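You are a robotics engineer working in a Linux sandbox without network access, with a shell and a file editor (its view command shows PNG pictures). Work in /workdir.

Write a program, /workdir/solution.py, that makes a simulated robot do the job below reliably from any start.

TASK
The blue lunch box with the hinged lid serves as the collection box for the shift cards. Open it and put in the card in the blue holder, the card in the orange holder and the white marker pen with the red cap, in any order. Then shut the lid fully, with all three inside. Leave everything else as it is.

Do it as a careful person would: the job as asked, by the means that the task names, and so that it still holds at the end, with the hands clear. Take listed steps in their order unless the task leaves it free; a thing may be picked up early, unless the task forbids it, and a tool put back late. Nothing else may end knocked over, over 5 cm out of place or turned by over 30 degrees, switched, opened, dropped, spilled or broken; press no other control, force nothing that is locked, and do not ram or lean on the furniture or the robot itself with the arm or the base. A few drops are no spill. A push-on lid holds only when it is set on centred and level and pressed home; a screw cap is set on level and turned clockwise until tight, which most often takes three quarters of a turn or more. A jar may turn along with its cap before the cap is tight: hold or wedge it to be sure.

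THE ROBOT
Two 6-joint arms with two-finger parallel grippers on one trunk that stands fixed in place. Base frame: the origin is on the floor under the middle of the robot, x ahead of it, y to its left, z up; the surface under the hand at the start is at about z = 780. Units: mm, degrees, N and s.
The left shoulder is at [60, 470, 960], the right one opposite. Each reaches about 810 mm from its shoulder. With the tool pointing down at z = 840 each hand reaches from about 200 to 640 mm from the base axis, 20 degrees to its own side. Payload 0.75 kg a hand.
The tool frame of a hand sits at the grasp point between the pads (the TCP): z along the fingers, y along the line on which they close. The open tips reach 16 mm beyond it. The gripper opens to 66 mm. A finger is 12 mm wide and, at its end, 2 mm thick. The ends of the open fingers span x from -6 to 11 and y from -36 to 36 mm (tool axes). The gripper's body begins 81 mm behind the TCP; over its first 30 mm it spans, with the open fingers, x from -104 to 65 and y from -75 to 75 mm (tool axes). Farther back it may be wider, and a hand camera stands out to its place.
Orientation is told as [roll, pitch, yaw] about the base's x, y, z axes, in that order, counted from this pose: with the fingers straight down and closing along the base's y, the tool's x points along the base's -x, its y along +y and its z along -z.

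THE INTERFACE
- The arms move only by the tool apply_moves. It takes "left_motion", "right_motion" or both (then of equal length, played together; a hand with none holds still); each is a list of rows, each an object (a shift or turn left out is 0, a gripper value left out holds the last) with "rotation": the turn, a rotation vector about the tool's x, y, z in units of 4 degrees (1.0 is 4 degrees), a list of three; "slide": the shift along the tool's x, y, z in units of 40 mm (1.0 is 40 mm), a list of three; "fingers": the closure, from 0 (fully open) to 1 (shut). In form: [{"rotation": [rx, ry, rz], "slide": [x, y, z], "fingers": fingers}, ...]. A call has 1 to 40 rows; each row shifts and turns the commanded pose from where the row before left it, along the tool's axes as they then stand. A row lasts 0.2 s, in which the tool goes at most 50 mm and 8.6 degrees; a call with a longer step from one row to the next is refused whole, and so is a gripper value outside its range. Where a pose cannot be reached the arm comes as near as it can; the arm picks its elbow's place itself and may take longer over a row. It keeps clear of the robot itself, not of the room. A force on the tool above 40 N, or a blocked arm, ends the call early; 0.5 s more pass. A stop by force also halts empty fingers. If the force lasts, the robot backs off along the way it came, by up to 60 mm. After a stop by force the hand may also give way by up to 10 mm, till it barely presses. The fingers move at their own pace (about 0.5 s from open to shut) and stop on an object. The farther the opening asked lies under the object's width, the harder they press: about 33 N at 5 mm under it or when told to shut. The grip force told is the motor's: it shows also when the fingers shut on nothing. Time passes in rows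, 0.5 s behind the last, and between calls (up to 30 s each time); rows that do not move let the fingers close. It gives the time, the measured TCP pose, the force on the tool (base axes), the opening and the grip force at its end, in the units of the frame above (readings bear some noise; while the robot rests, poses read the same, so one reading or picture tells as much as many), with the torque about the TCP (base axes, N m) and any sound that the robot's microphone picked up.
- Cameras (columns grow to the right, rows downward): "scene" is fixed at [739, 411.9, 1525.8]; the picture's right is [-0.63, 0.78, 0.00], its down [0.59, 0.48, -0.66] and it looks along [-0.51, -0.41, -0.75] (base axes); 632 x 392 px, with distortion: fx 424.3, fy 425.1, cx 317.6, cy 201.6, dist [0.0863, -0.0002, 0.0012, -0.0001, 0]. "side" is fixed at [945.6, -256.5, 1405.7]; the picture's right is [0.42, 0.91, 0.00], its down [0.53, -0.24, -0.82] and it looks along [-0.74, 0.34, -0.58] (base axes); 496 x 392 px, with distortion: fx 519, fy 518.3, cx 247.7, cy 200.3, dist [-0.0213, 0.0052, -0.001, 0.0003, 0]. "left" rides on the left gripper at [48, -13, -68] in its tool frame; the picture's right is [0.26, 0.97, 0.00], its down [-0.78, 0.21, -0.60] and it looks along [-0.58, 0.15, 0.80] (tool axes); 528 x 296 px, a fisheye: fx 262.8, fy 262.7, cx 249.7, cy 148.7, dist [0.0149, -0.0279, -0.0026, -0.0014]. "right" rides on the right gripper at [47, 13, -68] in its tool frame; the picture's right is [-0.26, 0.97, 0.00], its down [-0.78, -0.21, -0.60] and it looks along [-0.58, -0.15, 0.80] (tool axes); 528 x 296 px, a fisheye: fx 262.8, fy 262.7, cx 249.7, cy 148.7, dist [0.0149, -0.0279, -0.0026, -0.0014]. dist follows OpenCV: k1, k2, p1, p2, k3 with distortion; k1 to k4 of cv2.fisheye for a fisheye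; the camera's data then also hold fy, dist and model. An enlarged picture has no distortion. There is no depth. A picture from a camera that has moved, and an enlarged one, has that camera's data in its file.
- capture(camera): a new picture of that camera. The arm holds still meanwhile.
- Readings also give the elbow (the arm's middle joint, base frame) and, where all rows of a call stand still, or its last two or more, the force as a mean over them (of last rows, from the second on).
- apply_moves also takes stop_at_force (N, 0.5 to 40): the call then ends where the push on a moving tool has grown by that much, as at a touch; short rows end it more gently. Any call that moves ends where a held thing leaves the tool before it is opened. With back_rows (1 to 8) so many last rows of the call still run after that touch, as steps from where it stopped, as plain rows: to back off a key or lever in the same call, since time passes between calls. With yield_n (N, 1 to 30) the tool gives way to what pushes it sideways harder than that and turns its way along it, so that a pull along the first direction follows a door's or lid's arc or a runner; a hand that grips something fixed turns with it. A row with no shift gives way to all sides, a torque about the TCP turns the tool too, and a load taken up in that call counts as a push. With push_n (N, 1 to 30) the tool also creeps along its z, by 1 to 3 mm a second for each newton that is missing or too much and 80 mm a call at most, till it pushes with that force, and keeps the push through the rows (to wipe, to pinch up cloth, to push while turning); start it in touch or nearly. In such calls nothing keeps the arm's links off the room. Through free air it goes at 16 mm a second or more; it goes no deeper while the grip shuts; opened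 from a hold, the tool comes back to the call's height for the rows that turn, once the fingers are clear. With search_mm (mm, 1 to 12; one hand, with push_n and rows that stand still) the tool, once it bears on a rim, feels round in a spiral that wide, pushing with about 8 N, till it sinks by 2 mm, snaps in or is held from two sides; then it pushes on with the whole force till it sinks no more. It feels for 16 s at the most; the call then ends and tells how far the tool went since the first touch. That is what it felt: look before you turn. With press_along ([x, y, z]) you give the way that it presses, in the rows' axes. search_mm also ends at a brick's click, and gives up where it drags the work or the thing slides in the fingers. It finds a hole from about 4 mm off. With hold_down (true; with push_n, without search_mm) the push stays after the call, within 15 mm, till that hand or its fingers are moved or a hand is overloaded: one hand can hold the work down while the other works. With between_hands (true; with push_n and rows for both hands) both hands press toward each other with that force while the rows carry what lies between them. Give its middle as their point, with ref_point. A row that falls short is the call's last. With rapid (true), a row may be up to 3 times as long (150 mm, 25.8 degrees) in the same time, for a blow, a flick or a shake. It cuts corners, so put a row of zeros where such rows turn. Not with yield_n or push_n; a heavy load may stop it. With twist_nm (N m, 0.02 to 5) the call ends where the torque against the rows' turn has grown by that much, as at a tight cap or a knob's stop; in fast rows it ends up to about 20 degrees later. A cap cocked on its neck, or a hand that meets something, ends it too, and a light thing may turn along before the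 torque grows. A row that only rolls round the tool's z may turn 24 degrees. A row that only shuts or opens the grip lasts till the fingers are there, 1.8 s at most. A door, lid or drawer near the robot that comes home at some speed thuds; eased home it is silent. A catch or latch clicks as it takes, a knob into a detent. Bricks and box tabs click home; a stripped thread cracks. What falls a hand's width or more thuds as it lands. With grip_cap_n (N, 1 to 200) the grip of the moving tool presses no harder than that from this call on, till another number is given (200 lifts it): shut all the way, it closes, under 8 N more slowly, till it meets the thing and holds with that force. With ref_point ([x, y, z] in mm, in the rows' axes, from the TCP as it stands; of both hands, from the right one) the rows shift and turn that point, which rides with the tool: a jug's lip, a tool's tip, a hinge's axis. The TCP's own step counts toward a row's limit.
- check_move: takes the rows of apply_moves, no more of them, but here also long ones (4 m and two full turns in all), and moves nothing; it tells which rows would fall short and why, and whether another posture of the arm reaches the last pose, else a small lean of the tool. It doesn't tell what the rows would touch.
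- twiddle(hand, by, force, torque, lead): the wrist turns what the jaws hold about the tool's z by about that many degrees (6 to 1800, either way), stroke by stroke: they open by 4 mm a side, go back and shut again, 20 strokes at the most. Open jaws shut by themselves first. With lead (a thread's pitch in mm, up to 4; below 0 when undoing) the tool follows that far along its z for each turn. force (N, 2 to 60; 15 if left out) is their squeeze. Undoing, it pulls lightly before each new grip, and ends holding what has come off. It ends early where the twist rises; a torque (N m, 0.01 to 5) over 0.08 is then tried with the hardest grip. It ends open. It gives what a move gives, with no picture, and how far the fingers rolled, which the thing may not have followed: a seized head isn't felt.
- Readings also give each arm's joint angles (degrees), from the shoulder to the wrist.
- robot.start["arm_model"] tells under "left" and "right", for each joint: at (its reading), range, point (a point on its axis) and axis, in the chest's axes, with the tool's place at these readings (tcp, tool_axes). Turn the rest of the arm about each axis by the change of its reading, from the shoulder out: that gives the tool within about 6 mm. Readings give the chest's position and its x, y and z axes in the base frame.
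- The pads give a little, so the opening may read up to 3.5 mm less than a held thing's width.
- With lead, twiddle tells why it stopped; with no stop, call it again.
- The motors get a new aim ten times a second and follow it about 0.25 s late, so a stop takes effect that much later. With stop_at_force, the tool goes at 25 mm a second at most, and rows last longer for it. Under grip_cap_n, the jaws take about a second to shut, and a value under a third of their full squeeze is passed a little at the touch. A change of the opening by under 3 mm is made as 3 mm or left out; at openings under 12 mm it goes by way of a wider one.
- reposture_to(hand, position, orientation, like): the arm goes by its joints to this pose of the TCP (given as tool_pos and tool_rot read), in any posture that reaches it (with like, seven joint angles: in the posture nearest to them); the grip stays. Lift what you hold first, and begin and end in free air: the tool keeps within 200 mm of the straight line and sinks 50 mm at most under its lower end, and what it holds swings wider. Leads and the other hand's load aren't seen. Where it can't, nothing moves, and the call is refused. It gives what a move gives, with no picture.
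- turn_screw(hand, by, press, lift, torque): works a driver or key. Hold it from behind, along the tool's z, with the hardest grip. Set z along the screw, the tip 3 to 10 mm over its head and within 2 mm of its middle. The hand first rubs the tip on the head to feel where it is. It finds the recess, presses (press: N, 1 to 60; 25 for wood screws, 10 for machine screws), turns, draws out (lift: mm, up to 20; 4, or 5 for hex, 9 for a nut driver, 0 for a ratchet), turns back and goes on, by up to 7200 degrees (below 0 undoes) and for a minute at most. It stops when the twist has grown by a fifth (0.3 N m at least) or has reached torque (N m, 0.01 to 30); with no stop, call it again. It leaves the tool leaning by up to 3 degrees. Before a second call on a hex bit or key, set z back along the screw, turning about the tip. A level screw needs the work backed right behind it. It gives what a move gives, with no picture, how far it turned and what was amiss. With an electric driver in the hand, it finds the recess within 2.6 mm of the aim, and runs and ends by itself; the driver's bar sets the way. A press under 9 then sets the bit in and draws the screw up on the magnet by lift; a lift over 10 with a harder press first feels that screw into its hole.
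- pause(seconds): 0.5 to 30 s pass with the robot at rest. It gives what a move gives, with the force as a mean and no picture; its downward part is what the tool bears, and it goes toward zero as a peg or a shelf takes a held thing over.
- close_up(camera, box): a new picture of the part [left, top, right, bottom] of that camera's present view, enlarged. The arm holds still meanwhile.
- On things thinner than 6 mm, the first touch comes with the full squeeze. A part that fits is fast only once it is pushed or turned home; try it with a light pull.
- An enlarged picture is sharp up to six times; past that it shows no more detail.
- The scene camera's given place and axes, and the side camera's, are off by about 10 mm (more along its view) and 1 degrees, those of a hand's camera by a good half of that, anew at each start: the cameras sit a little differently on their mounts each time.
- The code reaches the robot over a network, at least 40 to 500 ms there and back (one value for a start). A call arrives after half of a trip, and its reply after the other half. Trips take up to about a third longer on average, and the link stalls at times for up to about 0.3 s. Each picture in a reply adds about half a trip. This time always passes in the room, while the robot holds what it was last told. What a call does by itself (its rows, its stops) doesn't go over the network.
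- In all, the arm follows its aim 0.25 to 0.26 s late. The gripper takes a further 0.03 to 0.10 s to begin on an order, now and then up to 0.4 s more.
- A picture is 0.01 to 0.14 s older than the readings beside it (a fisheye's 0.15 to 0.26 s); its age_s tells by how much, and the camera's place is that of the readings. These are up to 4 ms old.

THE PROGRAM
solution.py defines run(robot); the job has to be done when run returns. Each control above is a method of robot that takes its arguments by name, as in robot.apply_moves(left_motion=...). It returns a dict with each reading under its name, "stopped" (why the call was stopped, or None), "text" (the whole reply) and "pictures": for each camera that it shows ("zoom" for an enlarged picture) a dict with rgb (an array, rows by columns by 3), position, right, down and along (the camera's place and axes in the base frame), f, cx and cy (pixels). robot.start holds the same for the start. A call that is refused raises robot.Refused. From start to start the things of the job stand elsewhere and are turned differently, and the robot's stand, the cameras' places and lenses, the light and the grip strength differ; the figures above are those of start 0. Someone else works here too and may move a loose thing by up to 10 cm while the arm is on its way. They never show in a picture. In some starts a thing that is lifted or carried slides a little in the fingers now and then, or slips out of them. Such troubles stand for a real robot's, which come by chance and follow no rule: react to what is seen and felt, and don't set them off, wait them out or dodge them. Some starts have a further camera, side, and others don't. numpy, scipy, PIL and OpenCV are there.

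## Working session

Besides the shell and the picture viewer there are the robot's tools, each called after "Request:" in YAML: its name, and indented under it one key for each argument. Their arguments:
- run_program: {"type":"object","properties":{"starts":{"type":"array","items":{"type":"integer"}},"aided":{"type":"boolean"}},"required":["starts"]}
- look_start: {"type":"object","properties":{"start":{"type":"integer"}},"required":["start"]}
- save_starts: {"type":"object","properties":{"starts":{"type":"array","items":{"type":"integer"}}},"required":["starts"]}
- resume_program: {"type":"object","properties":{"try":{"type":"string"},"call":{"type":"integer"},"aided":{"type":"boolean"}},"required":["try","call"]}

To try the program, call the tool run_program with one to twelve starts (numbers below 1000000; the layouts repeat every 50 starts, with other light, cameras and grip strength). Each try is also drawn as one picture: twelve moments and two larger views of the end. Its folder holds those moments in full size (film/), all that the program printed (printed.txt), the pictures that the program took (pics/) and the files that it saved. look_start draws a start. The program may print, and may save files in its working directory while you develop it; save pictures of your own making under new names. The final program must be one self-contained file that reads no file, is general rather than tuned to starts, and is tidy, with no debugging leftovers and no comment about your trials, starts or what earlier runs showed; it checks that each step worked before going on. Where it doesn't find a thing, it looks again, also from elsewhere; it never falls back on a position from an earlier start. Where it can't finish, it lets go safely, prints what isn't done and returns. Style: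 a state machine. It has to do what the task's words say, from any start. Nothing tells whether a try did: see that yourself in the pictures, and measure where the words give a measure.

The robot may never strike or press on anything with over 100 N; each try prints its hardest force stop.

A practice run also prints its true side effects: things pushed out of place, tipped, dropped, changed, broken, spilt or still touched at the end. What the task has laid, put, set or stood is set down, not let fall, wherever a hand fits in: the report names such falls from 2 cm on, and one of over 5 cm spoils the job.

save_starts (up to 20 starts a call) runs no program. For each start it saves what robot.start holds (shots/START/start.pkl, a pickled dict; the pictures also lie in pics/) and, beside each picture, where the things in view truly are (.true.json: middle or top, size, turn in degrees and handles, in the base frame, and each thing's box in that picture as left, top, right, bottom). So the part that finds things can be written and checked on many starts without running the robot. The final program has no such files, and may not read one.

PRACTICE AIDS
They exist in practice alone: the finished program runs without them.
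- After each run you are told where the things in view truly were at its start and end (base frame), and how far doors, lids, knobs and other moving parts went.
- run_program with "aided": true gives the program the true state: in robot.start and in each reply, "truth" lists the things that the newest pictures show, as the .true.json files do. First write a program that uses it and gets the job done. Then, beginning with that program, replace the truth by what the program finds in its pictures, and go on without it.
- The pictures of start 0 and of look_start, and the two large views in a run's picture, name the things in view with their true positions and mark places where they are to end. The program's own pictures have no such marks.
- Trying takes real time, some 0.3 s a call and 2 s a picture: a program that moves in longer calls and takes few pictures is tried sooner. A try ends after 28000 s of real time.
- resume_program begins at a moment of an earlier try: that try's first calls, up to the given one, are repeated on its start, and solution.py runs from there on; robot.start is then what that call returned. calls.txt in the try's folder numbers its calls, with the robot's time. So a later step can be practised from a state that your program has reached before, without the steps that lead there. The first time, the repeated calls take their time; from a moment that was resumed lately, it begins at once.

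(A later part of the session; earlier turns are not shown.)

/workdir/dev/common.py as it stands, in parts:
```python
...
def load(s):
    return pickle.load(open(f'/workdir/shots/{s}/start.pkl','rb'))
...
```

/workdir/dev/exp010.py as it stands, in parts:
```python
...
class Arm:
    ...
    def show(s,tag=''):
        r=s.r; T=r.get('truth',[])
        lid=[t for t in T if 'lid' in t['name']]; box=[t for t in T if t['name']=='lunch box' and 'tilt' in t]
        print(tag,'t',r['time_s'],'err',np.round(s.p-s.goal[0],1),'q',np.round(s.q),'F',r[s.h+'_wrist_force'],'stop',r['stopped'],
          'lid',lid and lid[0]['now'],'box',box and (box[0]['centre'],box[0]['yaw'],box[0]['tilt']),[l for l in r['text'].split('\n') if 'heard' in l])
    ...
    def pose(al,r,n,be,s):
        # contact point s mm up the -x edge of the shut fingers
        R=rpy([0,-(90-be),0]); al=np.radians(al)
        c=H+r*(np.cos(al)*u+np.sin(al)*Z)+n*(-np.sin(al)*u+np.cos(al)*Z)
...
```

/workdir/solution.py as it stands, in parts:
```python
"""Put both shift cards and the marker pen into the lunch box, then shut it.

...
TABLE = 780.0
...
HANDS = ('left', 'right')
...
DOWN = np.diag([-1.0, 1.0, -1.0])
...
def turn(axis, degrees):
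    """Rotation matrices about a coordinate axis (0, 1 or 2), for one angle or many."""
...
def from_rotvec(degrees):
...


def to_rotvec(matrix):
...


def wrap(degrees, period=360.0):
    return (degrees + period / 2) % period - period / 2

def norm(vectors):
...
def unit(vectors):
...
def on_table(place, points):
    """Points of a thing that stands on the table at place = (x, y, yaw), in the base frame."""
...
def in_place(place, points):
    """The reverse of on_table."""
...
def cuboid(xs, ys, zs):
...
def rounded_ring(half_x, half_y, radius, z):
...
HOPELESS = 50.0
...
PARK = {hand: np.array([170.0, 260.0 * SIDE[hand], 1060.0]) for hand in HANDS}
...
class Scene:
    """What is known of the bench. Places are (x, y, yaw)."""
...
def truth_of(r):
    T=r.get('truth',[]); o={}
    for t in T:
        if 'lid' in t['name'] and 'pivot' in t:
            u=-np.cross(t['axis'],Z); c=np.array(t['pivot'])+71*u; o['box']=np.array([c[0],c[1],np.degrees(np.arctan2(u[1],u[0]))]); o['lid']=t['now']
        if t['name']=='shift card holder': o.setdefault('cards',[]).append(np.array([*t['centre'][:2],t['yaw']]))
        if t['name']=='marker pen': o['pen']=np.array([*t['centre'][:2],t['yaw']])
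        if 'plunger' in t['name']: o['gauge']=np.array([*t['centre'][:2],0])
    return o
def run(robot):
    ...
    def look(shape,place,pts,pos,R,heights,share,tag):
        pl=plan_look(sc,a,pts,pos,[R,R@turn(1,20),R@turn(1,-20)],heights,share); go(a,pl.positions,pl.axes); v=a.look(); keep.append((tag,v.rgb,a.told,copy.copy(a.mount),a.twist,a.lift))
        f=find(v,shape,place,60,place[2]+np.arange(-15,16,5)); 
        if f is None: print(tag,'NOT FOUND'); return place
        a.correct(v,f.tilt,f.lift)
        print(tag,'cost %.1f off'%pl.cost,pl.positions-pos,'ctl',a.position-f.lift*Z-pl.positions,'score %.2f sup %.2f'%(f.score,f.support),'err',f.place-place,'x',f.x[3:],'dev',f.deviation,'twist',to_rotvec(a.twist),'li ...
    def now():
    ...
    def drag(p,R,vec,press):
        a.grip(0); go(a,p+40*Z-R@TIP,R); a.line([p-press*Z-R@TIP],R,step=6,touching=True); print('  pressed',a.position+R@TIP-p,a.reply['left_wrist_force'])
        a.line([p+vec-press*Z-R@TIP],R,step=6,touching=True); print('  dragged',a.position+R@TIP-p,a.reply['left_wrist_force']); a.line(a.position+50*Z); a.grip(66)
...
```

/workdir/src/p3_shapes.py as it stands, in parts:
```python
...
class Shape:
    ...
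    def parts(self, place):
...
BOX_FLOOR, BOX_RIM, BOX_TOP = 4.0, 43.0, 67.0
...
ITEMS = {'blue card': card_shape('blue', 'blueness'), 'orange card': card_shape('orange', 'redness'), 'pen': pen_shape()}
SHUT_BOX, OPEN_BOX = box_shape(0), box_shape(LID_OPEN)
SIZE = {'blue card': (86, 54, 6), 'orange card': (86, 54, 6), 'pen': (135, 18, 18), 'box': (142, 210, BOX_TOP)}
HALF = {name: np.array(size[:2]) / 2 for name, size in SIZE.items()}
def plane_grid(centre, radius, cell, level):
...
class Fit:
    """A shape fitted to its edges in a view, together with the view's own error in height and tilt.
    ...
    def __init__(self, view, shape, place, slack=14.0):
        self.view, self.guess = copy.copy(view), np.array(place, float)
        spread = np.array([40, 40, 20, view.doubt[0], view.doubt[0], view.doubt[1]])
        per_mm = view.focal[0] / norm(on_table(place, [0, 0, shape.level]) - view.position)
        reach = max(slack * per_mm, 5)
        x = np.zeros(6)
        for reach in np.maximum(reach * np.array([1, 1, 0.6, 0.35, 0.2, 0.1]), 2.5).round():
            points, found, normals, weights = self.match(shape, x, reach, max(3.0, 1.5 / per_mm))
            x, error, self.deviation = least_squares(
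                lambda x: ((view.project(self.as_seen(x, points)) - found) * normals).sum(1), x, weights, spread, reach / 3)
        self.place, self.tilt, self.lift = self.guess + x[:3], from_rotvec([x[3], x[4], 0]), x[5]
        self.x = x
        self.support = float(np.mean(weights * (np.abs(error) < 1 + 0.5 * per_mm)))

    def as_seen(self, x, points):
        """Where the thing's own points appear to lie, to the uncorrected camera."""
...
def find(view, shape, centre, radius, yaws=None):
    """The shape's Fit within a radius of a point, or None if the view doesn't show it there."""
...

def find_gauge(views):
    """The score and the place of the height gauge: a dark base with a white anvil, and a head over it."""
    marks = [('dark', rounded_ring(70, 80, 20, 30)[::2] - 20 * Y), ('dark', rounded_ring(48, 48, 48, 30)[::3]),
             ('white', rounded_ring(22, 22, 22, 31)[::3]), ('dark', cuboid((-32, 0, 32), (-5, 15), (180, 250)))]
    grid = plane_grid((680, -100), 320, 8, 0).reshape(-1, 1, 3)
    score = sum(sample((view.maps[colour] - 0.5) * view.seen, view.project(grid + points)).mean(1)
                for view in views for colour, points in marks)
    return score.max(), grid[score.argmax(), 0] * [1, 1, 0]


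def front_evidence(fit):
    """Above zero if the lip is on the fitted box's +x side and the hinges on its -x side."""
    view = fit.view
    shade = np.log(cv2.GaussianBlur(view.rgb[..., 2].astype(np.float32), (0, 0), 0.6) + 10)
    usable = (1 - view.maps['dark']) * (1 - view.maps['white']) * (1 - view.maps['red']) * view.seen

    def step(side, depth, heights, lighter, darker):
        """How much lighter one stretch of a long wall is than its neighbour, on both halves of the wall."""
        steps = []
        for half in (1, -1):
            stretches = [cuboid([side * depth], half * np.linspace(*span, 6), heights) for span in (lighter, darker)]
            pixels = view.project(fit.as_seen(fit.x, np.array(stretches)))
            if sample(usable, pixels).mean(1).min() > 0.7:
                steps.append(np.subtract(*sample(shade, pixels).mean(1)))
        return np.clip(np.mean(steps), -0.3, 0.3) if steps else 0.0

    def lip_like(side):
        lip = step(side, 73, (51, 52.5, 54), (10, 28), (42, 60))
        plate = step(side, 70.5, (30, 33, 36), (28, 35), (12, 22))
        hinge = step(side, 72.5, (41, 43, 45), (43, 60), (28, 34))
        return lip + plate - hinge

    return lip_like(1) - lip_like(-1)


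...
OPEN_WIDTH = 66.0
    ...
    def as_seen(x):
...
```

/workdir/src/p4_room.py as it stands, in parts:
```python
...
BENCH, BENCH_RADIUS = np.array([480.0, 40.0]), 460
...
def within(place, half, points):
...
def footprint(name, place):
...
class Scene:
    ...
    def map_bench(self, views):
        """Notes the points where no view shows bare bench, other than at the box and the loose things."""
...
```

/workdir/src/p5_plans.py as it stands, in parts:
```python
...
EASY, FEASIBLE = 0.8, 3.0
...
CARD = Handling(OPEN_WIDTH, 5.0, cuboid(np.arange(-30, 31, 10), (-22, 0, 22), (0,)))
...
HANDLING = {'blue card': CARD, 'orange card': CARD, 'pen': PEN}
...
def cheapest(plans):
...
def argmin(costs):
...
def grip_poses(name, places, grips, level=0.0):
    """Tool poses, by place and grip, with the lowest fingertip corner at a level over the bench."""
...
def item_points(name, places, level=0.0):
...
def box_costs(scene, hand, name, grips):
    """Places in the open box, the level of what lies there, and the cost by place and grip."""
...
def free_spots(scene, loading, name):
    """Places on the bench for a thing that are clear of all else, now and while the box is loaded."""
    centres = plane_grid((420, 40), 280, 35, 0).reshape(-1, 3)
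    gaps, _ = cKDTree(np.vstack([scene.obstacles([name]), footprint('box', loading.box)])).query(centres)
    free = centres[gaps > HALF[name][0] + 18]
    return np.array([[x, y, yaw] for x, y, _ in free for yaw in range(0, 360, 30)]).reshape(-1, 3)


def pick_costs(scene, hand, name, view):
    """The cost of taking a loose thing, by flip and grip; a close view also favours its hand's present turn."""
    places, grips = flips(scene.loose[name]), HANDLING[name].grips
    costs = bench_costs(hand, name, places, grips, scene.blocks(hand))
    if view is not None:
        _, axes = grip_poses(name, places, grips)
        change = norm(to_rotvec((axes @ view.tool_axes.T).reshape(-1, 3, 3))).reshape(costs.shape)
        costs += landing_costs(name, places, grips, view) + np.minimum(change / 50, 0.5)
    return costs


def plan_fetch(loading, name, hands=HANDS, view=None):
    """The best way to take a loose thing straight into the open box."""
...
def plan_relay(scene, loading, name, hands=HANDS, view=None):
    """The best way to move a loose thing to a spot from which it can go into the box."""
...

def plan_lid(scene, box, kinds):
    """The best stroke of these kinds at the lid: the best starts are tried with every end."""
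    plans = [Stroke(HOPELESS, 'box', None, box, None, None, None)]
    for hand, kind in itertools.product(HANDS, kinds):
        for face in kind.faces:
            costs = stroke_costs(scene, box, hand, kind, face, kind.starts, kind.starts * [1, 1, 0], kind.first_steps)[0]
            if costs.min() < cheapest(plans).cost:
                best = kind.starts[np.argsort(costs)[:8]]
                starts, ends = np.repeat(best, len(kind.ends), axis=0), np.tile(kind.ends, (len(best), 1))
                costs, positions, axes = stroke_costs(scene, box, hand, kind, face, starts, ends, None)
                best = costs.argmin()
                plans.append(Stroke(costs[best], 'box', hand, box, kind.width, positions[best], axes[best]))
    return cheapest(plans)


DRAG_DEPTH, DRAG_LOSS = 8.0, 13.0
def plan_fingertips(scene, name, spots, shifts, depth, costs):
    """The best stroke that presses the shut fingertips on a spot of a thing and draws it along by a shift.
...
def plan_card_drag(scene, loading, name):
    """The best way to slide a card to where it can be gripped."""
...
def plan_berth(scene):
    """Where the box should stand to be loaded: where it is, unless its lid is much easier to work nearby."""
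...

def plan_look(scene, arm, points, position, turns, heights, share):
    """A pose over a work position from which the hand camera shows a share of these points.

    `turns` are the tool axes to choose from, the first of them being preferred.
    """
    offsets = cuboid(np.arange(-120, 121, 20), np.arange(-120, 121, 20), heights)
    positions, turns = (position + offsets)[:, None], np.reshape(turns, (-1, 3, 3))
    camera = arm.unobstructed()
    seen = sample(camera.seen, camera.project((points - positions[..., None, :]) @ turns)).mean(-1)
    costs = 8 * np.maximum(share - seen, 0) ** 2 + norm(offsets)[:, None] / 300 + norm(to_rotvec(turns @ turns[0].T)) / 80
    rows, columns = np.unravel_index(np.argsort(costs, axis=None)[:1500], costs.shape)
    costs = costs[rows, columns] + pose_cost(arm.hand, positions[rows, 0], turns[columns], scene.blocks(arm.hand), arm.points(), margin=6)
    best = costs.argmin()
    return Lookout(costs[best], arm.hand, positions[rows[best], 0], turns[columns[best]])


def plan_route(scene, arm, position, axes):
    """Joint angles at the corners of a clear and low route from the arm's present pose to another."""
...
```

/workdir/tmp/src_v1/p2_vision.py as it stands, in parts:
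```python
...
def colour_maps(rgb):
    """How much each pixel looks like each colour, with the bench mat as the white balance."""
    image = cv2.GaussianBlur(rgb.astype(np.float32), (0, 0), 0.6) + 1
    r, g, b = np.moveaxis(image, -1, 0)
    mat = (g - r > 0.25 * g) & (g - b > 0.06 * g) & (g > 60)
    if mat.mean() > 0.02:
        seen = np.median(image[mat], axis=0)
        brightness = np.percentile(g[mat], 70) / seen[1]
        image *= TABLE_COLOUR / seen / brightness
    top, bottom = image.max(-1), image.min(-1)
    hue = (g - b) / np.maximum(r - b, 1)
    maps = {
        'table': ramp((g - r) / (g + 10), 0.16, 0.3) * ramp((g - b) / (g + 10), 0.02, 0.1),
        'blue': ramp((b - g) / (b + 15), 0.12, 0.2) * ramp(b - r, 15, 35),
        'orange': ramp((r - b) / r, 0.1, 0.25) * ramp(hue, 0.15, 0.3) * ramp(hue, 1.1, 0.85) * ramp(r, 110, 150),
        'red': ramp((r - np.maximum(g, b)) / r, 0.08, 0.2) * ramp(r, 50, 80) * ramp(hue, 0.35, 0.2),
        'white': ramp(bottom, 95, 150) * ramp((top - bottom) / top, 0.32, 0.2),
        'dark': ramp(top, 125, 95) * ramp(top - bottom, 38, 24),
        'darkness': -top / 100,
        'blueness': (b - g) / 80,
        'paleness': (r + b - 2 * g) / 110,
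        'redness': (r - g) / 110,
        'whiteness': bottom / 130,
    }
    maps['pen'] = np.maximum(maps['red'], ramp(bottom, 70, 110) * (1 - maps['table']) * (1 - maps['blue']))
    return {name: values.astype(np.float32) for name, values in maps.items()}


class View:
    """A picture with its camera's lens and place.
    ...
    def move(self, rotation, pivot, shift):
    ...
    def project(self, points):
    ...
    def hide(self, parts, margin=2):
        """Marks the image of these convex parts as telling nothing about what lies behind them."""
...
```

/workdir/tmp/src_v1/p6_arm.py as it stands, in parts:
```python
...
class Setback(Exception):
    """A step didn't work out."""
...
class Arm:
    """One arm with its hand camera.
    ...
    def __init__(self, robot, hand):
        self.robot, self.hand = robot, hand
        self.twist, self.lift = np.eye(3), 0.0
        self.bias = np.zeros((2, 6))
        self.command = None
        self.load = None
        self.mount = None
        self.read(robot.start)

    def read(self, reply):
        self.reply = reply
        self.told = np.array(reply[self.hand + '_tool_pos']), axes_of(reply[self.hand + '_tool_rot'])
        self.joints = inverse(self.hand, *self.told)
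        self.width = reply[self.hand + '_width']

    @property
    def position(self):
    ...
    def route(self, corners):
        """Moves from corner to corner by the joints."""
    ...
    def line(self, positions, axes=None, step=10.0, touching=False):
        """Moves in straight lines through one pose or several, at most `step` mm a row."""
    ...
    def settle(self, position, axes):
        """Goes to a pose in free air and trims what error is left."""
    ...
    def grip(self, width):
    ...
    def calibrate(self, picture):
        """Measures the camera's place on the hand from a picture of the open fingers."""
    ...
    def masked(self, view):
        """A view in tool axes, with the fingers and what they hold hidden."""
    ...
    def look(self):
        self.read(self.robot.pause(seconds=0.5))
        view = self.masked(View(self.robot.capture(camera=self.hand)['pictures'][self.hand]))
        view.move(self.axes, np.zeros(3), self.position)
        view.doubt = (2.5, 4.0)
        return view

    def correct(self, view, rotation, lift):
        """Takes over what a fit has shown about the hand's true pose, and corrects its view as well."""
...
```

```bash
cd /workdir; python3 - <<'EOF'
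p='src/p5_plans.py'; s=open(p).read()
a=s.index("    centres = plane_grid((420, 40), 280, 35, 0)"); b=s.index("def pick_costs(")
s=s[:a]+'''    spots = cuboid(np.arange(240, 660, 30), np.arange(-240, 360, 30), np.arange(0, 360, 30))
    obstacles = cKDTree(np.vstack([scene.obstacles([name]), footprint('box', loading.box)]))
    gaps, _ = obstacles.query(item_points(name, spots)[:, ::2], distance_upper_bound=30)
    return spots[gaps.min(1) > 28]


'''+s[b:]
open(p,'w').write(s)

p='src/p6_arm.py'; s=open(p).read()
s=s.replace('''        view = self.masked(View(self.robot.capture(camera=self.hand)['pictures'][self.hand]))
        view.move(self.axes, np.zeros(3), self.position)
        view.doubt = (2.5, 4.0)
        return view
''','''        picture = self.robot.capture(camera=self.hand)['pictures'][self.hand]
        if self.mount.support < 0.85 and self.width > OPEN_WIDTH - 1:
            self.calibrate(picture)
        view = self.masked(View(picture))
        view.move(self.axes, np.zeros(3), self.position)
        view.doubt, view.tool_axes = (2.5, 4.0), self.axes
        return view
''')
s=s.replace('''        self.mount = None
        self.read(robot.start)
''','''        self.mount = None
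        self.clicked = False
        self.read(robot.start)
        self.calibrate(robot.start['pictures'][hand])
''')
s=s.replace('''        self.width = reply[self.hand + '_width']
''','''        self.width = reply[self.hand + '_width']
        self.clicked |= 'click' in (reply.get('text') or '')
''')
open(p,'w').write(s)

p='src/p3_shapes.py'; s=open(p).read()
s=s.replace('''        self.place, self.tilt, self.lift = self.guess + x[:3], from_rotvec([x[3], x[4], 0]), x[5]
''','''        self.place, self.tilt, self.lift = self.guess + x[:3], from_rotvec([x[3], x[4], 0]), x[5]
''')
open(p,'w').write(s)
EOF
cat > src/p7_job.py <<'EOF'


# ---------------------------------------------------------------- the job

SCAN = cuboid((330, 560), (220, 0, -220), (0,))
LIMITS = {'find_box': 3, 'recover': 14, 'search': 8, 'pick': 16, 'drag': 12, 'open_lid': 7, 'shut_lid': 6, 'press_lid': 5}


def shift_between(old, new):
    return (new - old) * [1, 1, 0]


def nearest_turn(place, reference, period):
    """The same place of a symmetric thing, with the yaw that is nearest to a reference's."""
    return np.array([place[0], place[1], reference[2] + wrap(place[2] - reference[2], period)])


def align(view, fit, place):
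    """Moves a view so that the thing fitted in it comes to stand at a given place."""
    view.move(fit.tilt, view.pivot, fit.lift * Z)
    view.move(turn(2, wrap(place[2] - fit.place[2], 180)), fit.place * [1, 1, 0], shift_between(fit.place, place))


def mean_place(fits, reference, period):
    places = [nearest_turn(fit.place, reference, period) for fit in fits]
    return np.average(places, axis=0, weights=[fit.support ** 2 + 0.01 for fit in fits])


class Job:
    """The state machine: each state is a method that does one step and returns the next state.

    find_box -> survey -> (search) -> choose -> drag | open_lid | pick | shut_lid | press_lid | finish
    pick -> set_down | stow. Every step leads back to survey, which checks what it did, and
    every setback leads to recover.
    """

    def __init__(self, robot):
        self.robot, self.scene = robot, Scene()
        self.arms = {hand: Arm(robot, hand) for hand in HANDS}
        self.cameras = {}
        self.overview = None
        self.home = self.berth = self.plan = None
        self.front = 0.0
        self.box_touched, self.latched = False, True
        self.ruled_out = {name: [] for name in ITEMS}
        self.given_up = set()
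        self.counts = Counter()

    def run(self):
        state = self.find_box
        while state is not None:
            name = state.__name__
            self.counts[name] += 1
            if self.counts[name] > LIMITS.get(name, np.inf):
                print(f'Giving up: too many tries at {name}.')
                state = self.finish
                continue
            try:
                state = state()
            except (Setback, self.robot.Refused) as setback:
                print(f'Setback in {name}: {setback}')
                state = self.recover

    # ------------------------------------------------------------ moving and looking

    def go(self, arm, position, axes):
        arm.route(plan_route(self.scene, arm, position, axes))

    def park(self, but=None):
        for hand, arm in self.arms.items():
            if hand != but and norm(arm.position - PARK[hand]) > 25:
                if self.scene.box is None:
                    arm.line(PARK[hand], DOWN, step=25)
                else:
                    self.go(arm, PARK[hand], DOWN)
                arm.grip(OPEN_WIDTH)

    def take_arm(self, hand):
        self.park(but=hand)
        return self.arms[hand]

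    def fixed_views(self):
        """New pictures from the fixed cameras, each with the corrected place of its camera if that is known."""
        views = {}
        for camera in sorted(set(self.robot.start['pictures']) - set(HANDS)):
            view = views[camera] = View(self.robot.capture(camera=camera)['pictures'][camera])
            if camera in self.cameras:
                view.position, view.axes, view.doubt = self.cameras[camera].position, self.cameras[camera].axes, (0.05, 0.5)
        return views

    def look_over(self, points):
        """A hand camera's view of some points from high up."""
        turns = turn(2, [0, -40, 40, -80, 80]) @ DOWN
        above = points.mean(0) * [1, 1, 0] + [-90, 0, TABLE]
        lookout = cheapest(plan_look(self.scene, arm, points, above, turns, (190, 230), 0.9) for arm in self.arms.values())
        arm = self.take_arm(lookout.hand)
        arm.grip(OPEN_WIDTH)
        self.go(arm, lookout.position, lookout.axes)
        return arm, arm.look()

    def sight(self, arm, name, position, axes, heights):
        """Measures a thing, and the hand's own error, from near a work pose; returns the view and the Fit."""
        scene = self.scene
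        if name == 'box':
            shape, place, share = OPEN_BOX if scene.lid_open else SHUT_BOX, scene.box, 0.8
            points = on_table(place, rounded_ring(76, 112, 30, BOX_RIM))
        else:
            shape, place, share = ITEMS[name], scene.loose[name], 1.0
            points = item_points(name, place)[0]
        turns = [axes] + [axes @ turn(axis, angle) for axis in (0, 1) for angle in (-20, 20)]
        lookout = plan_look(scene, arm, points, position, turns, heights, share)
        if lookout.cost >= HOPELESS:
            raise Setback(f'there is no place from which to see the {name}')
        self.go(arm, lookout.position, lookout.axes)
        view = arm.look()
        if name != 'box':
            view.hide((OPEN_BOX if scene.lid_open else SHUT_BOX).parts(scene.box))
        fit = find(view, shape, place, 40, place[2] + np.arange(-18, 19, 6))
        if fit is None or fit.support < (0.3 if name == 'box' else 0.5) or norm(shift_between(place, fit.place)) > 35:
            if name != 'box':
                self.ruled_out[name].append(scene.loose.pop(name))
            raise Setback(f'the {name} is not where it was')
        fit.place = nearest_turn(fit.place, place, shape.period)
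        arm.correct(view, fit.tilt, fit.lift)
        if name == 'box':
            yaw = place[2] - fit.place[2]
            if abs(yaw) < 7:
                arm.correct(view, turn(2, yaw), 0)
                fit.place = (view.pivot + turn(2, yaw) @ (fit.place * [1, 1, 0] - view.pivot)) * [1, 1, 0] + place * Z
        return view, fit

    def play(self, stroke, place):
        """Plays a stroke on its thing, which stands at this place."""
        arm = self.arms[stroke.hand]
        positions = on_table(place, in_place(stroke.place, stroke.positions))
        axes = turn(2, place[2] - stroke.place[2]) @ stroke.axes
        arm.grip(stroke.width)
        self.go(arm, positions[0], axes[0])
        arm.settle(positions[1], axes[1])
        self.box_touched |= stroke.name == 'box'
        arm.line(positions[2:-1], axes[2:-1], step=5, touching=True)
        reached = arm.position - positions[-2]
        arm.line(positions[-1], axes[-1], step=6, touching=True)
        return reached

    def approach(self, stroke):
        """Sights a stroke's thing from near the stroke's start."""
        if stroke.cost >= HOPELESS:
            raise Setback(f'the {stroke.name} is out of reach')
        arm = self.take_arm(stroke.hand)
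        arm.grip(OPEN_WIDTH)
        heights = (40, 70, 100, 130) if stroke.name == 'box' else (40, 70)
        return self.sight(arm, stroke.name, stroke.positions[1], stroke.axes[1], heights)[1]

    # ------------------------------------------------------------ states that look

    def find_box(self):
        """Finds the box and its front, and aligns the fixed cameras by it."""
        scene = self.scene
        self.park()
        views = self.fixed_views()
        fits = {camera: fit for camera, view in views.items() if (fit := find(view, SHUT_BOX, BENCH, 400))}
        if not fits:
            for hand, arm in self.arms.items():
                fit = find(arm.look(), SHUT_BOX, BENCH, 400)
                if fit is not None:
                    fits[hand], views[hand] = fit, fit.view
        if not fits:
            raise Setback('no camera shows the box')
        scene.box = mean_place(fits.values(), next(iter(fits.values())).place, 180)
        self.front = sum(self.front_by_zoom(camera, fit) for camera, fit in fits.items() if camera not in HANDS)
        for camera, fit in fits.items():
            align(views[camera], fit, scene.box)
            views[camera].hide(SHUT_BOX.parts(scene.box))
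        self.cameras = {camera: views[camera] for camera in fits}
        scene.gauge = find_gauge(self.cameras.values())[1]

        arm, self.overview = self.look_over(on_table(scene.box, rounded_ring(95, 130, 30, BOX_RIM)))
        fit = find(self.overview, SHUT_BOX, scene.box, 150, scene.box[2] + np.arange(-15, 16, 15))
        if fit is None or fit.support < 0.4:
            raise Setback('the hand camera does not show the box')
        self.front += front_evidence(fit)
        yaw = wrap(scene.box[2] - fit.place[2], 180)
        arm.correct(self.overview, turn(2, yaw) @ fit.tilt, fit.lift)
        shift = shift_between(scene.box, self.overview.pivot + turn(2, yaw) @ (fit.place * [1, 1, 0] - self.overview.pivot))
        for view in self.cameras.values():
            view.move(np.eye(3), view.pivot, shift)
        scene.box, scene.gauge = scene.box + shift, scene.gauge + shift
        self.home = scene.box
        self.weigh_front(0)
        return self.survey

    def front_by_zoom(self, camera, fit):
        pixels = fit.view.project(fit.as_seen(fit.x, cuboid((-95, 95), (-130, 130), (0, BOX_TOP))))
        window = np.clip([np.nanmin(pixels, 0), np.nanmax(pixels, 0)], 0, fit.view.rgb.shape[1::-1])
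        view = View(self.robot.close_up(camera=camera, box=window.astype(int).ravel().tolist())['pictures']['zoom'])
        return front_evidence(Fit(view, SHUT_BOX, nearest_turn(fit.place, self.scene.box, 180)))

    def weigh_front(self, evidence):
        """Adds evidence on which side the lip is; turns the box's frame round, and tells so, if it is the other."""
        self.front += evidence
        wrong = self.front < 0
        if wrong:
            self.front, self.scene.box, self.berth = -self.front, self.scene.box + 180 * Z, None
        return wrong

    def survey(self):
        """With the hands out of the way, sees how the box, its lid and the loose things stand."""
        scene = self.scene
        self.park()
        views = [view for camera, view in self.fixed_views().items() if camera in self.cameras]
        if not self.track_box(views):
            views = [self.look_over(footprint('box', scene.box))[1]]
            if not self.track_box(views):
                raise Setback('no camera shows the box')
        for view in views:
            view.hide((OPEN_BOX if scene.lid_open else SHUT_BOX).parts(scene.box))
        for name in self.wanted():
            self.track_item(name, views)
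        scene.map_bench(views + [self.overview])
        return self.choose if self.wanted() == list(filter(scene.loose.__contains__, self.wanted())) else self.search

    def wanted(self):
        return [name for name in ITEMS if name not in self.scene.stowed and name not in self.given_up]

    def track_box(self, views):
        scene = self.scene
        yaws = scene.box[2] + np.arange(-45, 46, 15)
        shut, opened = ([fit for view in views if (fit := find(view, shape, scene.box, 140, yaws))] for shape in (SHUT_BOX, OPEN_BOX))
        if not shut and not opened:
            return False
        scene.lid_open = sum(fit.score * fit.support for fit in opened) > sum(fit.score * fit.support for fit in shut)
        box = mean_place(opened if scene.lid_open else shut, scene.box, 360 if scene.lid_open else 180)
        shift = shift_between(scene.box, box)
        if norm(shift) > 15:
            self.berth = None
            if not self.box_touched:
                self.home = self.home + shift
        scene.box, self.box_touched = box, False
        self.latched &= not scene.lid_open
        return True

    def track_item(self, name, views):
        """Looks for a thing near its last place or, if it has none, all over the bench."""
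        scene, fits = self.scene, []
        for view in map(copy.copy, views):
            view.seen = view.seen.copy()
            for other, place in scene.loose.items():
                if other != name:
                    view.hide(ITEMS[other].parts(place))
            centre, radius = (scene.loose[name], 130) if name in scene.loose else (BENCH, BENCH_RADIUS)
            fit = find(view, ITEMS[name], centre, radius)
            if fit is not None and sum(norm(shift_between(place, fit.place)) < 25 for place in self.ruled_out[name]) < 2:
                fits.append(fit)
        if fits:
            scene.loose[name] = max(fits, key=lambda fit: fit.score * fit.support).place
        return bool(fits)

    def search(self):
        """Looks with a hand camera for a thing that the fixed cameras don't show."""
        scene = self.scene
        name = next(name for name in self.wanted() if name not in scene.loose)
        if scene.lid_open and self.note_inside(name, self.look_over(footprint('box', scene.box))[1]):
            return self.survey
        for centre in SCAN:
            _, view = self.look_over(on_table(centre, rounded_ring(110, 130, 60, 0)))
            view.hide((OPEN_BOX if scene.lid_open else SHUT_BOX).parts(scene.box))
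            if self.track_item(name, [view]):
                return self.survey
        self.counts['not found', name] += 1
        if self.counts['not found', name] > 1:
            self.given_up.add(name)
        return self.survey

    def note_inside(self, name, view):
        """Whether a view shows a thing in the open box; if so, it counts as stowed."""
        scene, floor = self.scene, copy.copy(view)
        floor.move(np.eye(3), view.pivot, -(BOX_FLOOR + 3) * Z)
        score, place = search(floor, ITEMS[name], scene.box, 85, surround='anything')
        inside = score > 0.2 and within(scene.box, HALF['box'] - 8, on_table(place, np.zeros(3)))
        if inside:
            scene.stowed[name] = in_place(scene.box, on_table(place, np.zeros(3)))
        return inside

    # ------------------------------------------------------------ the state that decides

    def choose(self):
        scene = self.scene
        if not self.wanted():
            if scene.lid_open:
                return self.shut_lid
            if not self.latched:
                return self.press_lid
            if norm(shift_between(scene.box, self.home)) > 28:
                return self.slide_box(self.home)
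            return self.finish
        if scene.lid_open:
            self.berth = scene.box
        elif self.berth is None:
            self.berth = plan_berth(scene)
        plans = [self.plan_item(scene, name) for name in self.wanted()]
        if scene.lid_open:
            self.plan = next((plan for plan in plans if plan.cost < FEASIBLE), cheapest(plans))
            if self.plan.cost > FEASIBLE:
                shut = copy.copy(scene)
                shut.lid_open = False
                if self.plan_item(shut, self.plan.name).cost < self.plan.cost - 2:
                    return self.shut_lid
            if self.plan.cost >= HOPELESS:
                print(f'The {self.plan.name} is out of reach.')
                self.given_up.add(self.plan.name)
                return self.choose
        else:
            moves = [plan for plan in plans if isinstance(plan, Stroke) or plan.spot is not None]
            if not moves:
                return self.slide_box(self.berth) if norm(shift_between(scene.box, self.berth)) > 18 else self.open_lid
            self.plan = cheapest(moves)
        return self.drag if isinstance(self.plan, Stroke) else self.pick

    def plan_item(self, scene, name):
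        """Straight into the box if that is easy; else by way of a better spot."""
        loading = scene.loading(self.berth)
        plan = plan_fetch(loading, name)
        if plan.cost > EASY and self.counts['moved', name] < 3:
            relay = plan_relay(scene, loading, name)
            if relay.cost + 0.7 < plan.cost:
                plan = relay
            if plan.cost > 2 and HANDLING[name] is CARD:
                drag = plan_card_drag(scene, loading, name)
                if drag.cost + 0.7 < plan.cost:
                    plan = drag
        return plan

    def slide_box(self, place):
        spots = cuboid((0,), (0,), (BOX_TOP,))
        self.plan = plan_fingertips(self.scene, 'box', spots, shift_between(self.scene.box, place), DRAG_DEPTH, 0)
        return self.drag

    # ------------------------------------------------------------ states that act

    def drag(self):
        """Slides a card or the shut box under the fingertips."""
        self.play(self.plan, self.approach(self.plan).place)
        self.counts['moved', self.plan.name] += 1
        return self.survey

    def open_lid(self):
        stroke = plan_lid(self.scene, self.scene.box, (Opening, Hooking))
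        fit = self.approach(stroke)
        if self.weigh_front(front_evidence(fit)):
            return self.survey
        self.play(stroke, fit.place)
        self.berth = None
        return self.survey

    def pick(self):
        """Measures a thing from close by, twice, and takes it up."""
        scene, name = self.scene, self.plan.name
        arm, handling = self.take_arm(self.plan.hand), HANDLING[name]
        arm.grip(OPEN_WIDTH)
        for heights in ((90, 120), (45, 60)):
            position, axes = (pose[0, 0] for pose in grip_poses(name, self.plan.place, self.plan.grip))
            view, fit = self.sight(arm, name, position, axes, heights)
            scene.loose[name] = fit.place
            loading = scene.loading(self.berth)
            if self.plan.spot is None:
                plan = plan_fetch(loading, name, [arm.hand], view)
            else:
                plan = plan_relay(scene, loading, name, [arm.hand], view)
            if plan.cost >= HOPELESS:
                raise Setback(f'the {name} is out of reach')
            self.plan = plan
        position, axes = (pose[0, 0] for pose in grip_poses(name, self.plan.place, self.plan.grip))
        arm.grip(handling.opening)
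        arm.line(position + 40 * Z, axes)
        arm.settle(position + (SIZE[name][2] + 8) * Z, axes)
        arm.line(position - handling.press * Z, axes, step=5, touching=True)
        if arm.position[2] > position[2] + 9:
            raise Setback(f'the fingers came down on something beside the {name}')
        arm.grip(0)
        arm.load = (item_points(name, scene.loose.pop(name))[0] - position) @ axes
        self.check_grip(arm)
        arm.line(position + 55 * Z, axes, step=8, touching=True)
        self.check_grip(arm)
        return self.stow if self.plan.spot is None else self.set_down

    def holds(self, arm):
        return arm.load is not None and abs(arm.width - SIZE[self.plan.name][1] + 1) < 5

    def check_grip(self, arm):
        if not self.holds(arm):
            raise Setback(f'the {self.plan.name} is not in the fingers')

    def lay(self, arm, place, level, height):
        """Carries the held thing to a place, lowers it onto what lies at that level, and lets go."""
        name = self.plan.name
        position, axes = (pose[0, 0] for pose in grip_poses(name, place, self.plan.grip, level))
        self.go(arm, position + height * Z, axes)
        self.check_grip(arm)
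        arm.line(position - Z, axes, step=8, touching=True)
        self.check_grip(arm)
        if arm.position[2] > position[2] + 22:
            raise Setback(f'the {name} came down on something')
        arm.grip(min(HANDLING[name].opening, SIZE[name][1] + 14))
        arm.load = None
        arm.line(position + height * Z, axes, touching=True)
        arm.grip(OPEN_WIDTH)
        return position, axes

    def set_down(self):
        name = self.plan.name
        self.lay(self.arms[self.plan.hand], self.plan.spot, 0, 55)
        self.scene.loose[name] = self.plan.spot
        self.counts['moved', name] += 1
        return self.survey

    def stow(self):
        """Lays the held thing on the floor of the box and looks whether it is there."""
        scene, name, arm = self.scene, self.plan.name, self.arms[self.plan.hand]

        def best_place():
            places, levels, costs = box_costs(scene, arm.hand, name, self.plan.grip[None])
            return places[costs.argmin()], levels[costs.argmin()]

        place, level = best_place()
        position, axes = (pose[0, 0] for pose in grip_poses(name, place, self.plan.grip, level))
        scene.box = self.sight(arm, 'box', position, axes, (80, 110, 140))[1].place
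        place, level = best_place()
        position, axes = self.lay(arm, place, level, 75)
        lookout = plan_look(scene, arm, item_points(name, place, level)[0], position, axes, (75, 100), 1.0)
        self.go(arm, lookout.position, lookout.axes)
        self.note_inside(name, arm.look())
        return self.survey

    def shut_lid(self):
        stroke = plan_lid(self.scene, self.scene.box, (Shutting,))
        place = self.approach(stroke).place
        self.arms[stroke.hand].clicked = False
        self.play(stroke, place)
        self.berth = None
        return self.survey

    def press_lid(self):
        """Presses the lid home near its lip."""
        spots = cuboid((48, 25), (0, -45, 45), (BOX_TOP,))
        depth = 10 + 3 * self.counts['press_lid']
        stroke = plan_fingertips(self.scene, 'box', spots, np.zeros(3), depth, norm(spots - spots[0]) / 100)
        reached = self.play(stroke, self.approach(stroke).place)
        self.latched = self.arms[stroke.hand].clicked or reached[2] - depth < 3
        return self.survey

    # ------------------------------------------------------------ states that end a step or the job

    def back_off(self, arm):
        """Draws a hand back from whatever it may touch; an empty hand then opens."""
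        arm.read(self.robot.pause(seconds=0.5))
        if not self.holds(arm):
            if arm.load is not None:
                arm.grip(min(arm.width + 16, OPEN_WIDTH))
            arm.load = None
        rise = TABLE + 110 - arm.position[2]
        if rise > 0:
            arm.line(arm.position + rise * unit(Z - arm.axes[:, 2]), touching=True)

    def recover(self):
        for arm in self.arms.values():
            self.back_off(arm)
            if arm.load is not None:
                return self.stow if self.plan.spot is None else self.set_down
        return self.find_box if self.home is None else self.survey

    def finish(self):
        """Lays down what a hand still holds, clears the hands and tells what isn't done."""
        try:
            for arm in self.arms.values():
                self.back_off(arm)
                if arm.load is not None:
                    self.lay(arm, self.plan.place, 0, 55)
            self.park()
        except (Setback, self.robot.Refused) as setback:
            print(f'The hands could not be parked: {setback}')
        undone = [f'the {name} is not in the box' for name in ITEMS if name not in self.scene.stowed]
        if not self.latched:
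            undone.append('the lid is not shut')
        print('Not done: ' + '; '.join(undone) + '.' if undone else 'Done: both cards and the pen are in the shut box.')


def run(robot):
    Job(robot).run()
EOF
python3 - <<'EOF'
p='/workdir/src/p2_vision.py'; s=open(p).read()
s=s.replace("""        'whiteness': bottom / 130,
""","""        'whiteness': bottom / 130,
        'anything': np.ones_like(top),
""")
open(p,'w').write(s)
EOF
cat > dev/debug.py <<'EOF'


# ======== debug wrapper
import pickle, time, os
np.set_printoptions(precision=1, suppress=True, linewidth=200)
LOG = open('log.txt', 'w'); TR = {}; T0 = time.time(); NPIC = [0]
def log(*a):
    print(*a, file=LOG, flush=True)
def note_truth(r):
    cards = []
    for t in r.get('truth', []) or []:
        if 'lid' in t['name'] and 'pivot' in t:
            u = -np.cross(t['axis'], Z); c = np.array(t['pivot']) + 71 * u
            TR['box'] = np.array([c[0], c[1], np.degrees(np.arctan2(u[1], u[0]))]); TR['lid'] = t['now']
        if t['name'] == 'shift card holder': cards.append(np.array([*t['centre'][:2], t['yaw'], t['centre'][2] - TABLE]))
        if t['name'] == 'marker pen': TR['pen'] = np.array([*t['centre'][:2], t['yaw'], t['centre'][2] - TABLE])
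        if 'plunger' in t['name']: TR['gauge'] = np.array([*t['centre'][:2], 0])
    if cards: TR['cards'] = cards
def terr(name, place):
    if name == 'box':
        if 'box' not in TR: return ''
        e = place - TR['box']; e[2] = wrap(e[2]); return e
    c = [TR['pen']] if name == 'pen' and 'pen' in TR else TR.get('cards', []) if name != 'pen' else []
    if not c: return ''
    t = min(c, key=lambda t: norm(t[:2] - place[:2])); e = place - t[:3]; e[2] = wrap(e[2], 180); return e
class Spy:
    def __init__(s, r): s.r = r; s.start = r.start; s.Refused = r.Refused; note_truth(r.start); s.n = 0
    def __getattr__(s, k):
        def f(**a):
            r = getattr(s.r, k)(**a); note_truth(r); s.n += 1
            h = [l for l in (r.get('text') or '').split('\n') if 'heard' in l]
            if h: log('   call', s.n, h, 'lid', TR.get('lid'))
            if r.get('stopped'): log('   call', s.n, 'STOPPED', r['stopped'])
            return r
        return f
def wrapf(owner, name, after):
    old = getattr(owner, name) if not isinstance(owner, dict) else owner[name]
    def new(*a, **k):
        r = old(*a, **k); after(r, *a, **k); return r
    new.__name__ = name
    if isinstance(owner, dict): owner[name] = new
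    else: setattr(owner, name, new)
SHN = {id(v): k for k, v in {**ITEMS, 'shut': SHUT_BOX, 'open': OPEN_BOX}.items()}
def after_find(f, view, shape, centre, radius, yaws=None):
    n = SHN.get(id(shape), '?'); cam = 'H' if view.fisheye else 'F%d' % view.rgb.shape[1]
    log('     find', cam, n, radius, None if f is None else ('sc %.2f sup %.2f' % (f.score, f.support), f.place, 'err', terr('box' if n in ('shut', 'open') else n, f.place), 'x', f.x[3:]).__repr__().replace('array', '').replace("'", ''))
wrapf(globals(), 'find', after_find)
wrapf(globals(), 'front_evidence', lambda r, f: log('     front %.2f' % r, f.place))
def after_search(r, view, shape, centre, radius, yaws=None, surround='table', cell=3):
    if surround != 'table': log('     inside %.2f' % r[0], r[1], terr(SHN.get(id(shape)), r[1]))
wrapf(globals(), 'search', after_search)
wrapf(globals(), 'find_gauge', lambda r, v: log('     gauge %.2f' % r[0], r[1], TR.get('gauge')))
wrapf(globals(), 'plan_look', lambda r, sc, arm, pts, pos, *a: log('     lookout', r.hand, '%.1f' % r.cost, r.position - pos))
wrapf(globals(), 'plan_lid', lambda r, sc, box, k: log('     plan_lid', k[0].__name__, r.hand, '%.1f' % r.cost, r.width) if box is sc.box else 0)
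wrapf(Job, 'sight', lambda r, j, arm, name, *a: log('    sight', name, 'err', terr(name, r[1].place), 'twist', to_rotvec(arm.twist), 'lift %.1f' % arm.lift, 'mount %.2f' % arm.mount.support))
wrapf(Job, 'play', lambda r, j, st, pl: log('    played', st.name, 'reached', r, 'lid', TR.get('lid'), 'box', TR.get('box')))
def after_line(r, arm, positions, axes=None, step=10, touching=False):
    if touching: log('     line', arm.hand, 'off', arm.position - np.reshape(positions, (-1, 3))[-1], 'F', arm.reply[arm.hand + '_wrist_force'], 'w', arm.width)
wrapf(Arm, 'line', after_line)
wrapf(Arm, 'grip', lambda r, arm, w: log('     grip', w, arm.width) if w == 0 else 0)
def state_wrap(name):
    old = getattr(Job, name)
    def new(j):
        p = j.plan
        extra = (p.name, p.hand, '%.1f' % p.cost, getattr(p, 'grip', ''), getattr(p, 'spot', '')) if name in ('pick', 'drag', 'stow', 'set_down') else ()
        log('[%d %.0fs]' % (j.robot.n, time.time() - T0), name, *extra)
        try: r = old(j)
        except Exception as e:
            log('   EXC', repr(e)); raise
        if name in ('survey', 'find_box'):
            sc = j.scene; log('    =', 'open' if sc.lid_open else 'shut', TR.get('lid'), 'box', sc.box, terr('box', sc.box), 'home', j.home, 'front %.2f' % j.front, {n[:1]: p.round().tolist() for n, p in sc.loose.items()}, list(sc.stowed))
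        if name == 'choose' and j.berth is not None and norm(j.berth - j.scene.box) > 5: log('    berth', j.berth - j.scene.box)
        return r
    new.__name__ = name; setattr(Job, name, new)
for n in 'find_box survey search choose drag open_lid pick set_down stow shut_lid press_lid recover finish'.split(): state_wrap(n)
def run(robot):
    j = Job(Spy(robot)); j.run(); print({k: v for k, v in j.counts.items() if k not in ('survey', 'choose', 'find_box', 'finish')}, '%.0fs' % (time.time() - T0))
EOF
cat > dev/build.sh <<'EOF'
#!/bin/bash
cd /workdir; if [ "$1" = final ]; then cat src/p*.py > solution.py; else cat src/p*.py dev/debug.py > solution.py; fi
python3 -c "
import ast;ast.parse(open('solution.py').read())"; python3 -m pyflakes solution.py 2>/dev/null; wc -l solution.py
EOF
chmod +x dev/build.sh; dev/build.sh; grep -n "heard\|click" -r runs/01[0-2]_start0/printed.txt | head -5; python3 -c "
import pickle;S=pickle.load(open('/workdir/shots/0/start.pkl','rb'));print(S.keys());print(S.get('text'))"
```

```text
1762 solution.py
dict_keys(['stopped', 'text', 'time_s', 'left_tool_pos', 'left_tool_rot', 'left_wrist_force', 'left_wrist_torque', 'left_width', 'left_finger_force', 'left_joint angles', 'left_elbow', 'right_tool_pos', 'right_tool_rot', 'right_wrist_force', 'right_wrist_torque', 'right_width', 'right_finger_force', 'right_joint angles', 'right_elbow', 'chest position', 'chest axes', 'pictures', 'arm_model'])
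time_s: 0.0
left_tool_pos: [262.8, 123.7, 1072.7]
left_tool_rot: [0.6, 0.3, 0.0]
left_wrist_force: [-0.9, 0.2, 0.4]
left_wrist_torque: [-0.08, 0.02, -0.02]
left_width: 66.1
left_finger_force: 0.0
left_joint angles: [59.6, 8.8, 0.0, 76.5, 0.0, 95.5, 59.6]
left_elbow: [113.0, 380.0, 1247.2]
right_tool_pos: [280.6, -70.8, 1071.6]
right_tool_rot: [-0.7, 0.3, 0.0]
right_wrist_force: [-0.2, -0.3, 0.3]
right_wrist_torque: [0.04, -0.02, 0.0]
right_width: 66.1
right_finger_force: 0.1
right_joint angles: [61.1, 21.2, 0.0, 58.7, 0.0, 100.9, 61.0]
right_elbow: [139.1, -326.8, 1217.9]
chest position: [-0.2, 0.0, 960.0]
chest axes: [[1.0, -0.0004, 0.0], [0.0004, 1.0, 0.0], [0.0, 0.0, 1.0]]
```

Request:
run_program:
  starts: [1]
  aided: true

```text
start 1: the program ran to its end; ended at 366 s after 150 calls; force stops 0; side effects: none; picture: runs/017_start1/film.png
truly, at the start (base frame, mm): second lunch box lid middle [389.0, 32.0, 847.0], turned to -0.0 degrees (shut 0.0, open 105.0); shift card holder middle [527.0, 213.0, 783.0], turned 50.0 degrees; shift card holder middle [367.0, -153.0, 783.0], turned -159.0 degrees; marker pen middle [223.0, 29.0, 789.0], turned 89.0 degrees; lunch box middle [392.0, 32.0, 801.0], turned -89.0 degrees; steel hob knob middle [299.0, -292.0, 792.0], turned 176.0 degrees; steel hob knob middle [351.0, -291.0, 792.0], turned -180.0 degrees; height gauge set key middle [600.0, -181.0, 977.0], slid to -0.0 (shut 0.0, open 5.0); height gauge plunger middle [600.0, -210.0, 1004.0], slid to -0.0 (shut 0.0, open 60.0); steel hob knob middle [398.0, -292.0, 792.0], turned -177.0 degrees; 20 mm gauge block middle [465.0, -250.0, 790.0], turned -176.0 degrees; drilled valve casting middle [557.0, -6.0, 792.0], turned -180.0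 degrees
truly, at the end (base frame, mm): second lunch box lid middle [515.0, 35.0, 890.0], turned to 105.0 degrees (shut 0.0, open 105.0); shift card holder middle [549.0, 213.0, 783.0], turned 57.0 degrees; lunch box top [403.0, 35.0, 784.0], turned -90.0 degrees; shift card holder middle [367.0, -153.0, 783.0], turned -159.0 degrees; marker pen middle [223.0, 29.0, 789.0], turned 89.0 degrees; steel hob knob middle [299.0, -292.0, 792.0], turned 176.0 degrees; steel hob knob middle [351.0, -291.0, 792.0], turned -180.0 degrees; steel hob knob middle [398.0, -292.0, 792.0], turned -177.0 degrees; 20 mm gauge block middle [465.0, -250.0, 790.0], turned -176.0 degrees; lunch box middle [403.0, 35.0, 801.0], turned -90.0 degrees; cotton rag middle [438.0, -452.0, 781.0], its own corners [[571.0, -363.0, 781.0], [315.0, -359.0, 782.0], [307.0, -531.0, 781.0], [564.0, -536.0, 781.0]], 100% lying open; height gauge plunger middle [600.0, -210.0, 1004.0], slid to -0.0 (shut 0.0, open 60.0); height gauge set key middle [600.0, -181.0, 977.0], slid to -0.0 (shut 0.0, open 5.0)
truly, parts that move: second lunch box lid turns from 0 (shut) to 105 (open) degrees: -0 at the start, -0 to 105 on the way, 105 at the end; height gauge set key slides from 0 (shut) to 5 (open) mm: -0 at the start, -0 to -0 on the way, -0 at the end; height gauge plunger slides from 0 (shut) to 60 (open) mm: -0 at the start, -0 to -0 on the way, -0 at the end; main bench right drawer slides from 0 (shut) to 320 (open) mm: 0 at the start, 0 to 0 on the way, 0 at the end
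Setback in pick: the blue card is not where it was
Setback in stow: the box is not where it was
Setback in stow: the box is not where it was
Setback in stow: the box is not where it was
Setback in stow: the box is not where it was
Setback in stow: the box is not where it was
Setback in stow: the box is not where it was
Setback in stow: the box is not where it was
Setback in stow: the box is not where it was
Setback in stow: the box is not where it was
Setback in stow: the box is not where it was
Setback in stow: the box is not where it was
Setback in stow: the box is not where it was
Setback in stow: the box is not where it was
Setback in stow: the box is not where it was
Giving up: too many tries at recover.
Not done: the blue card is not in the box; the orange card is not in the box; the pen is not in the box; the lid is not shut.
{'open_lid': 1, 'pick': 2, 'recover': 15, 'drag': 1, ('moved', 'blue card'): 1, 'stow': 14} 322s
```

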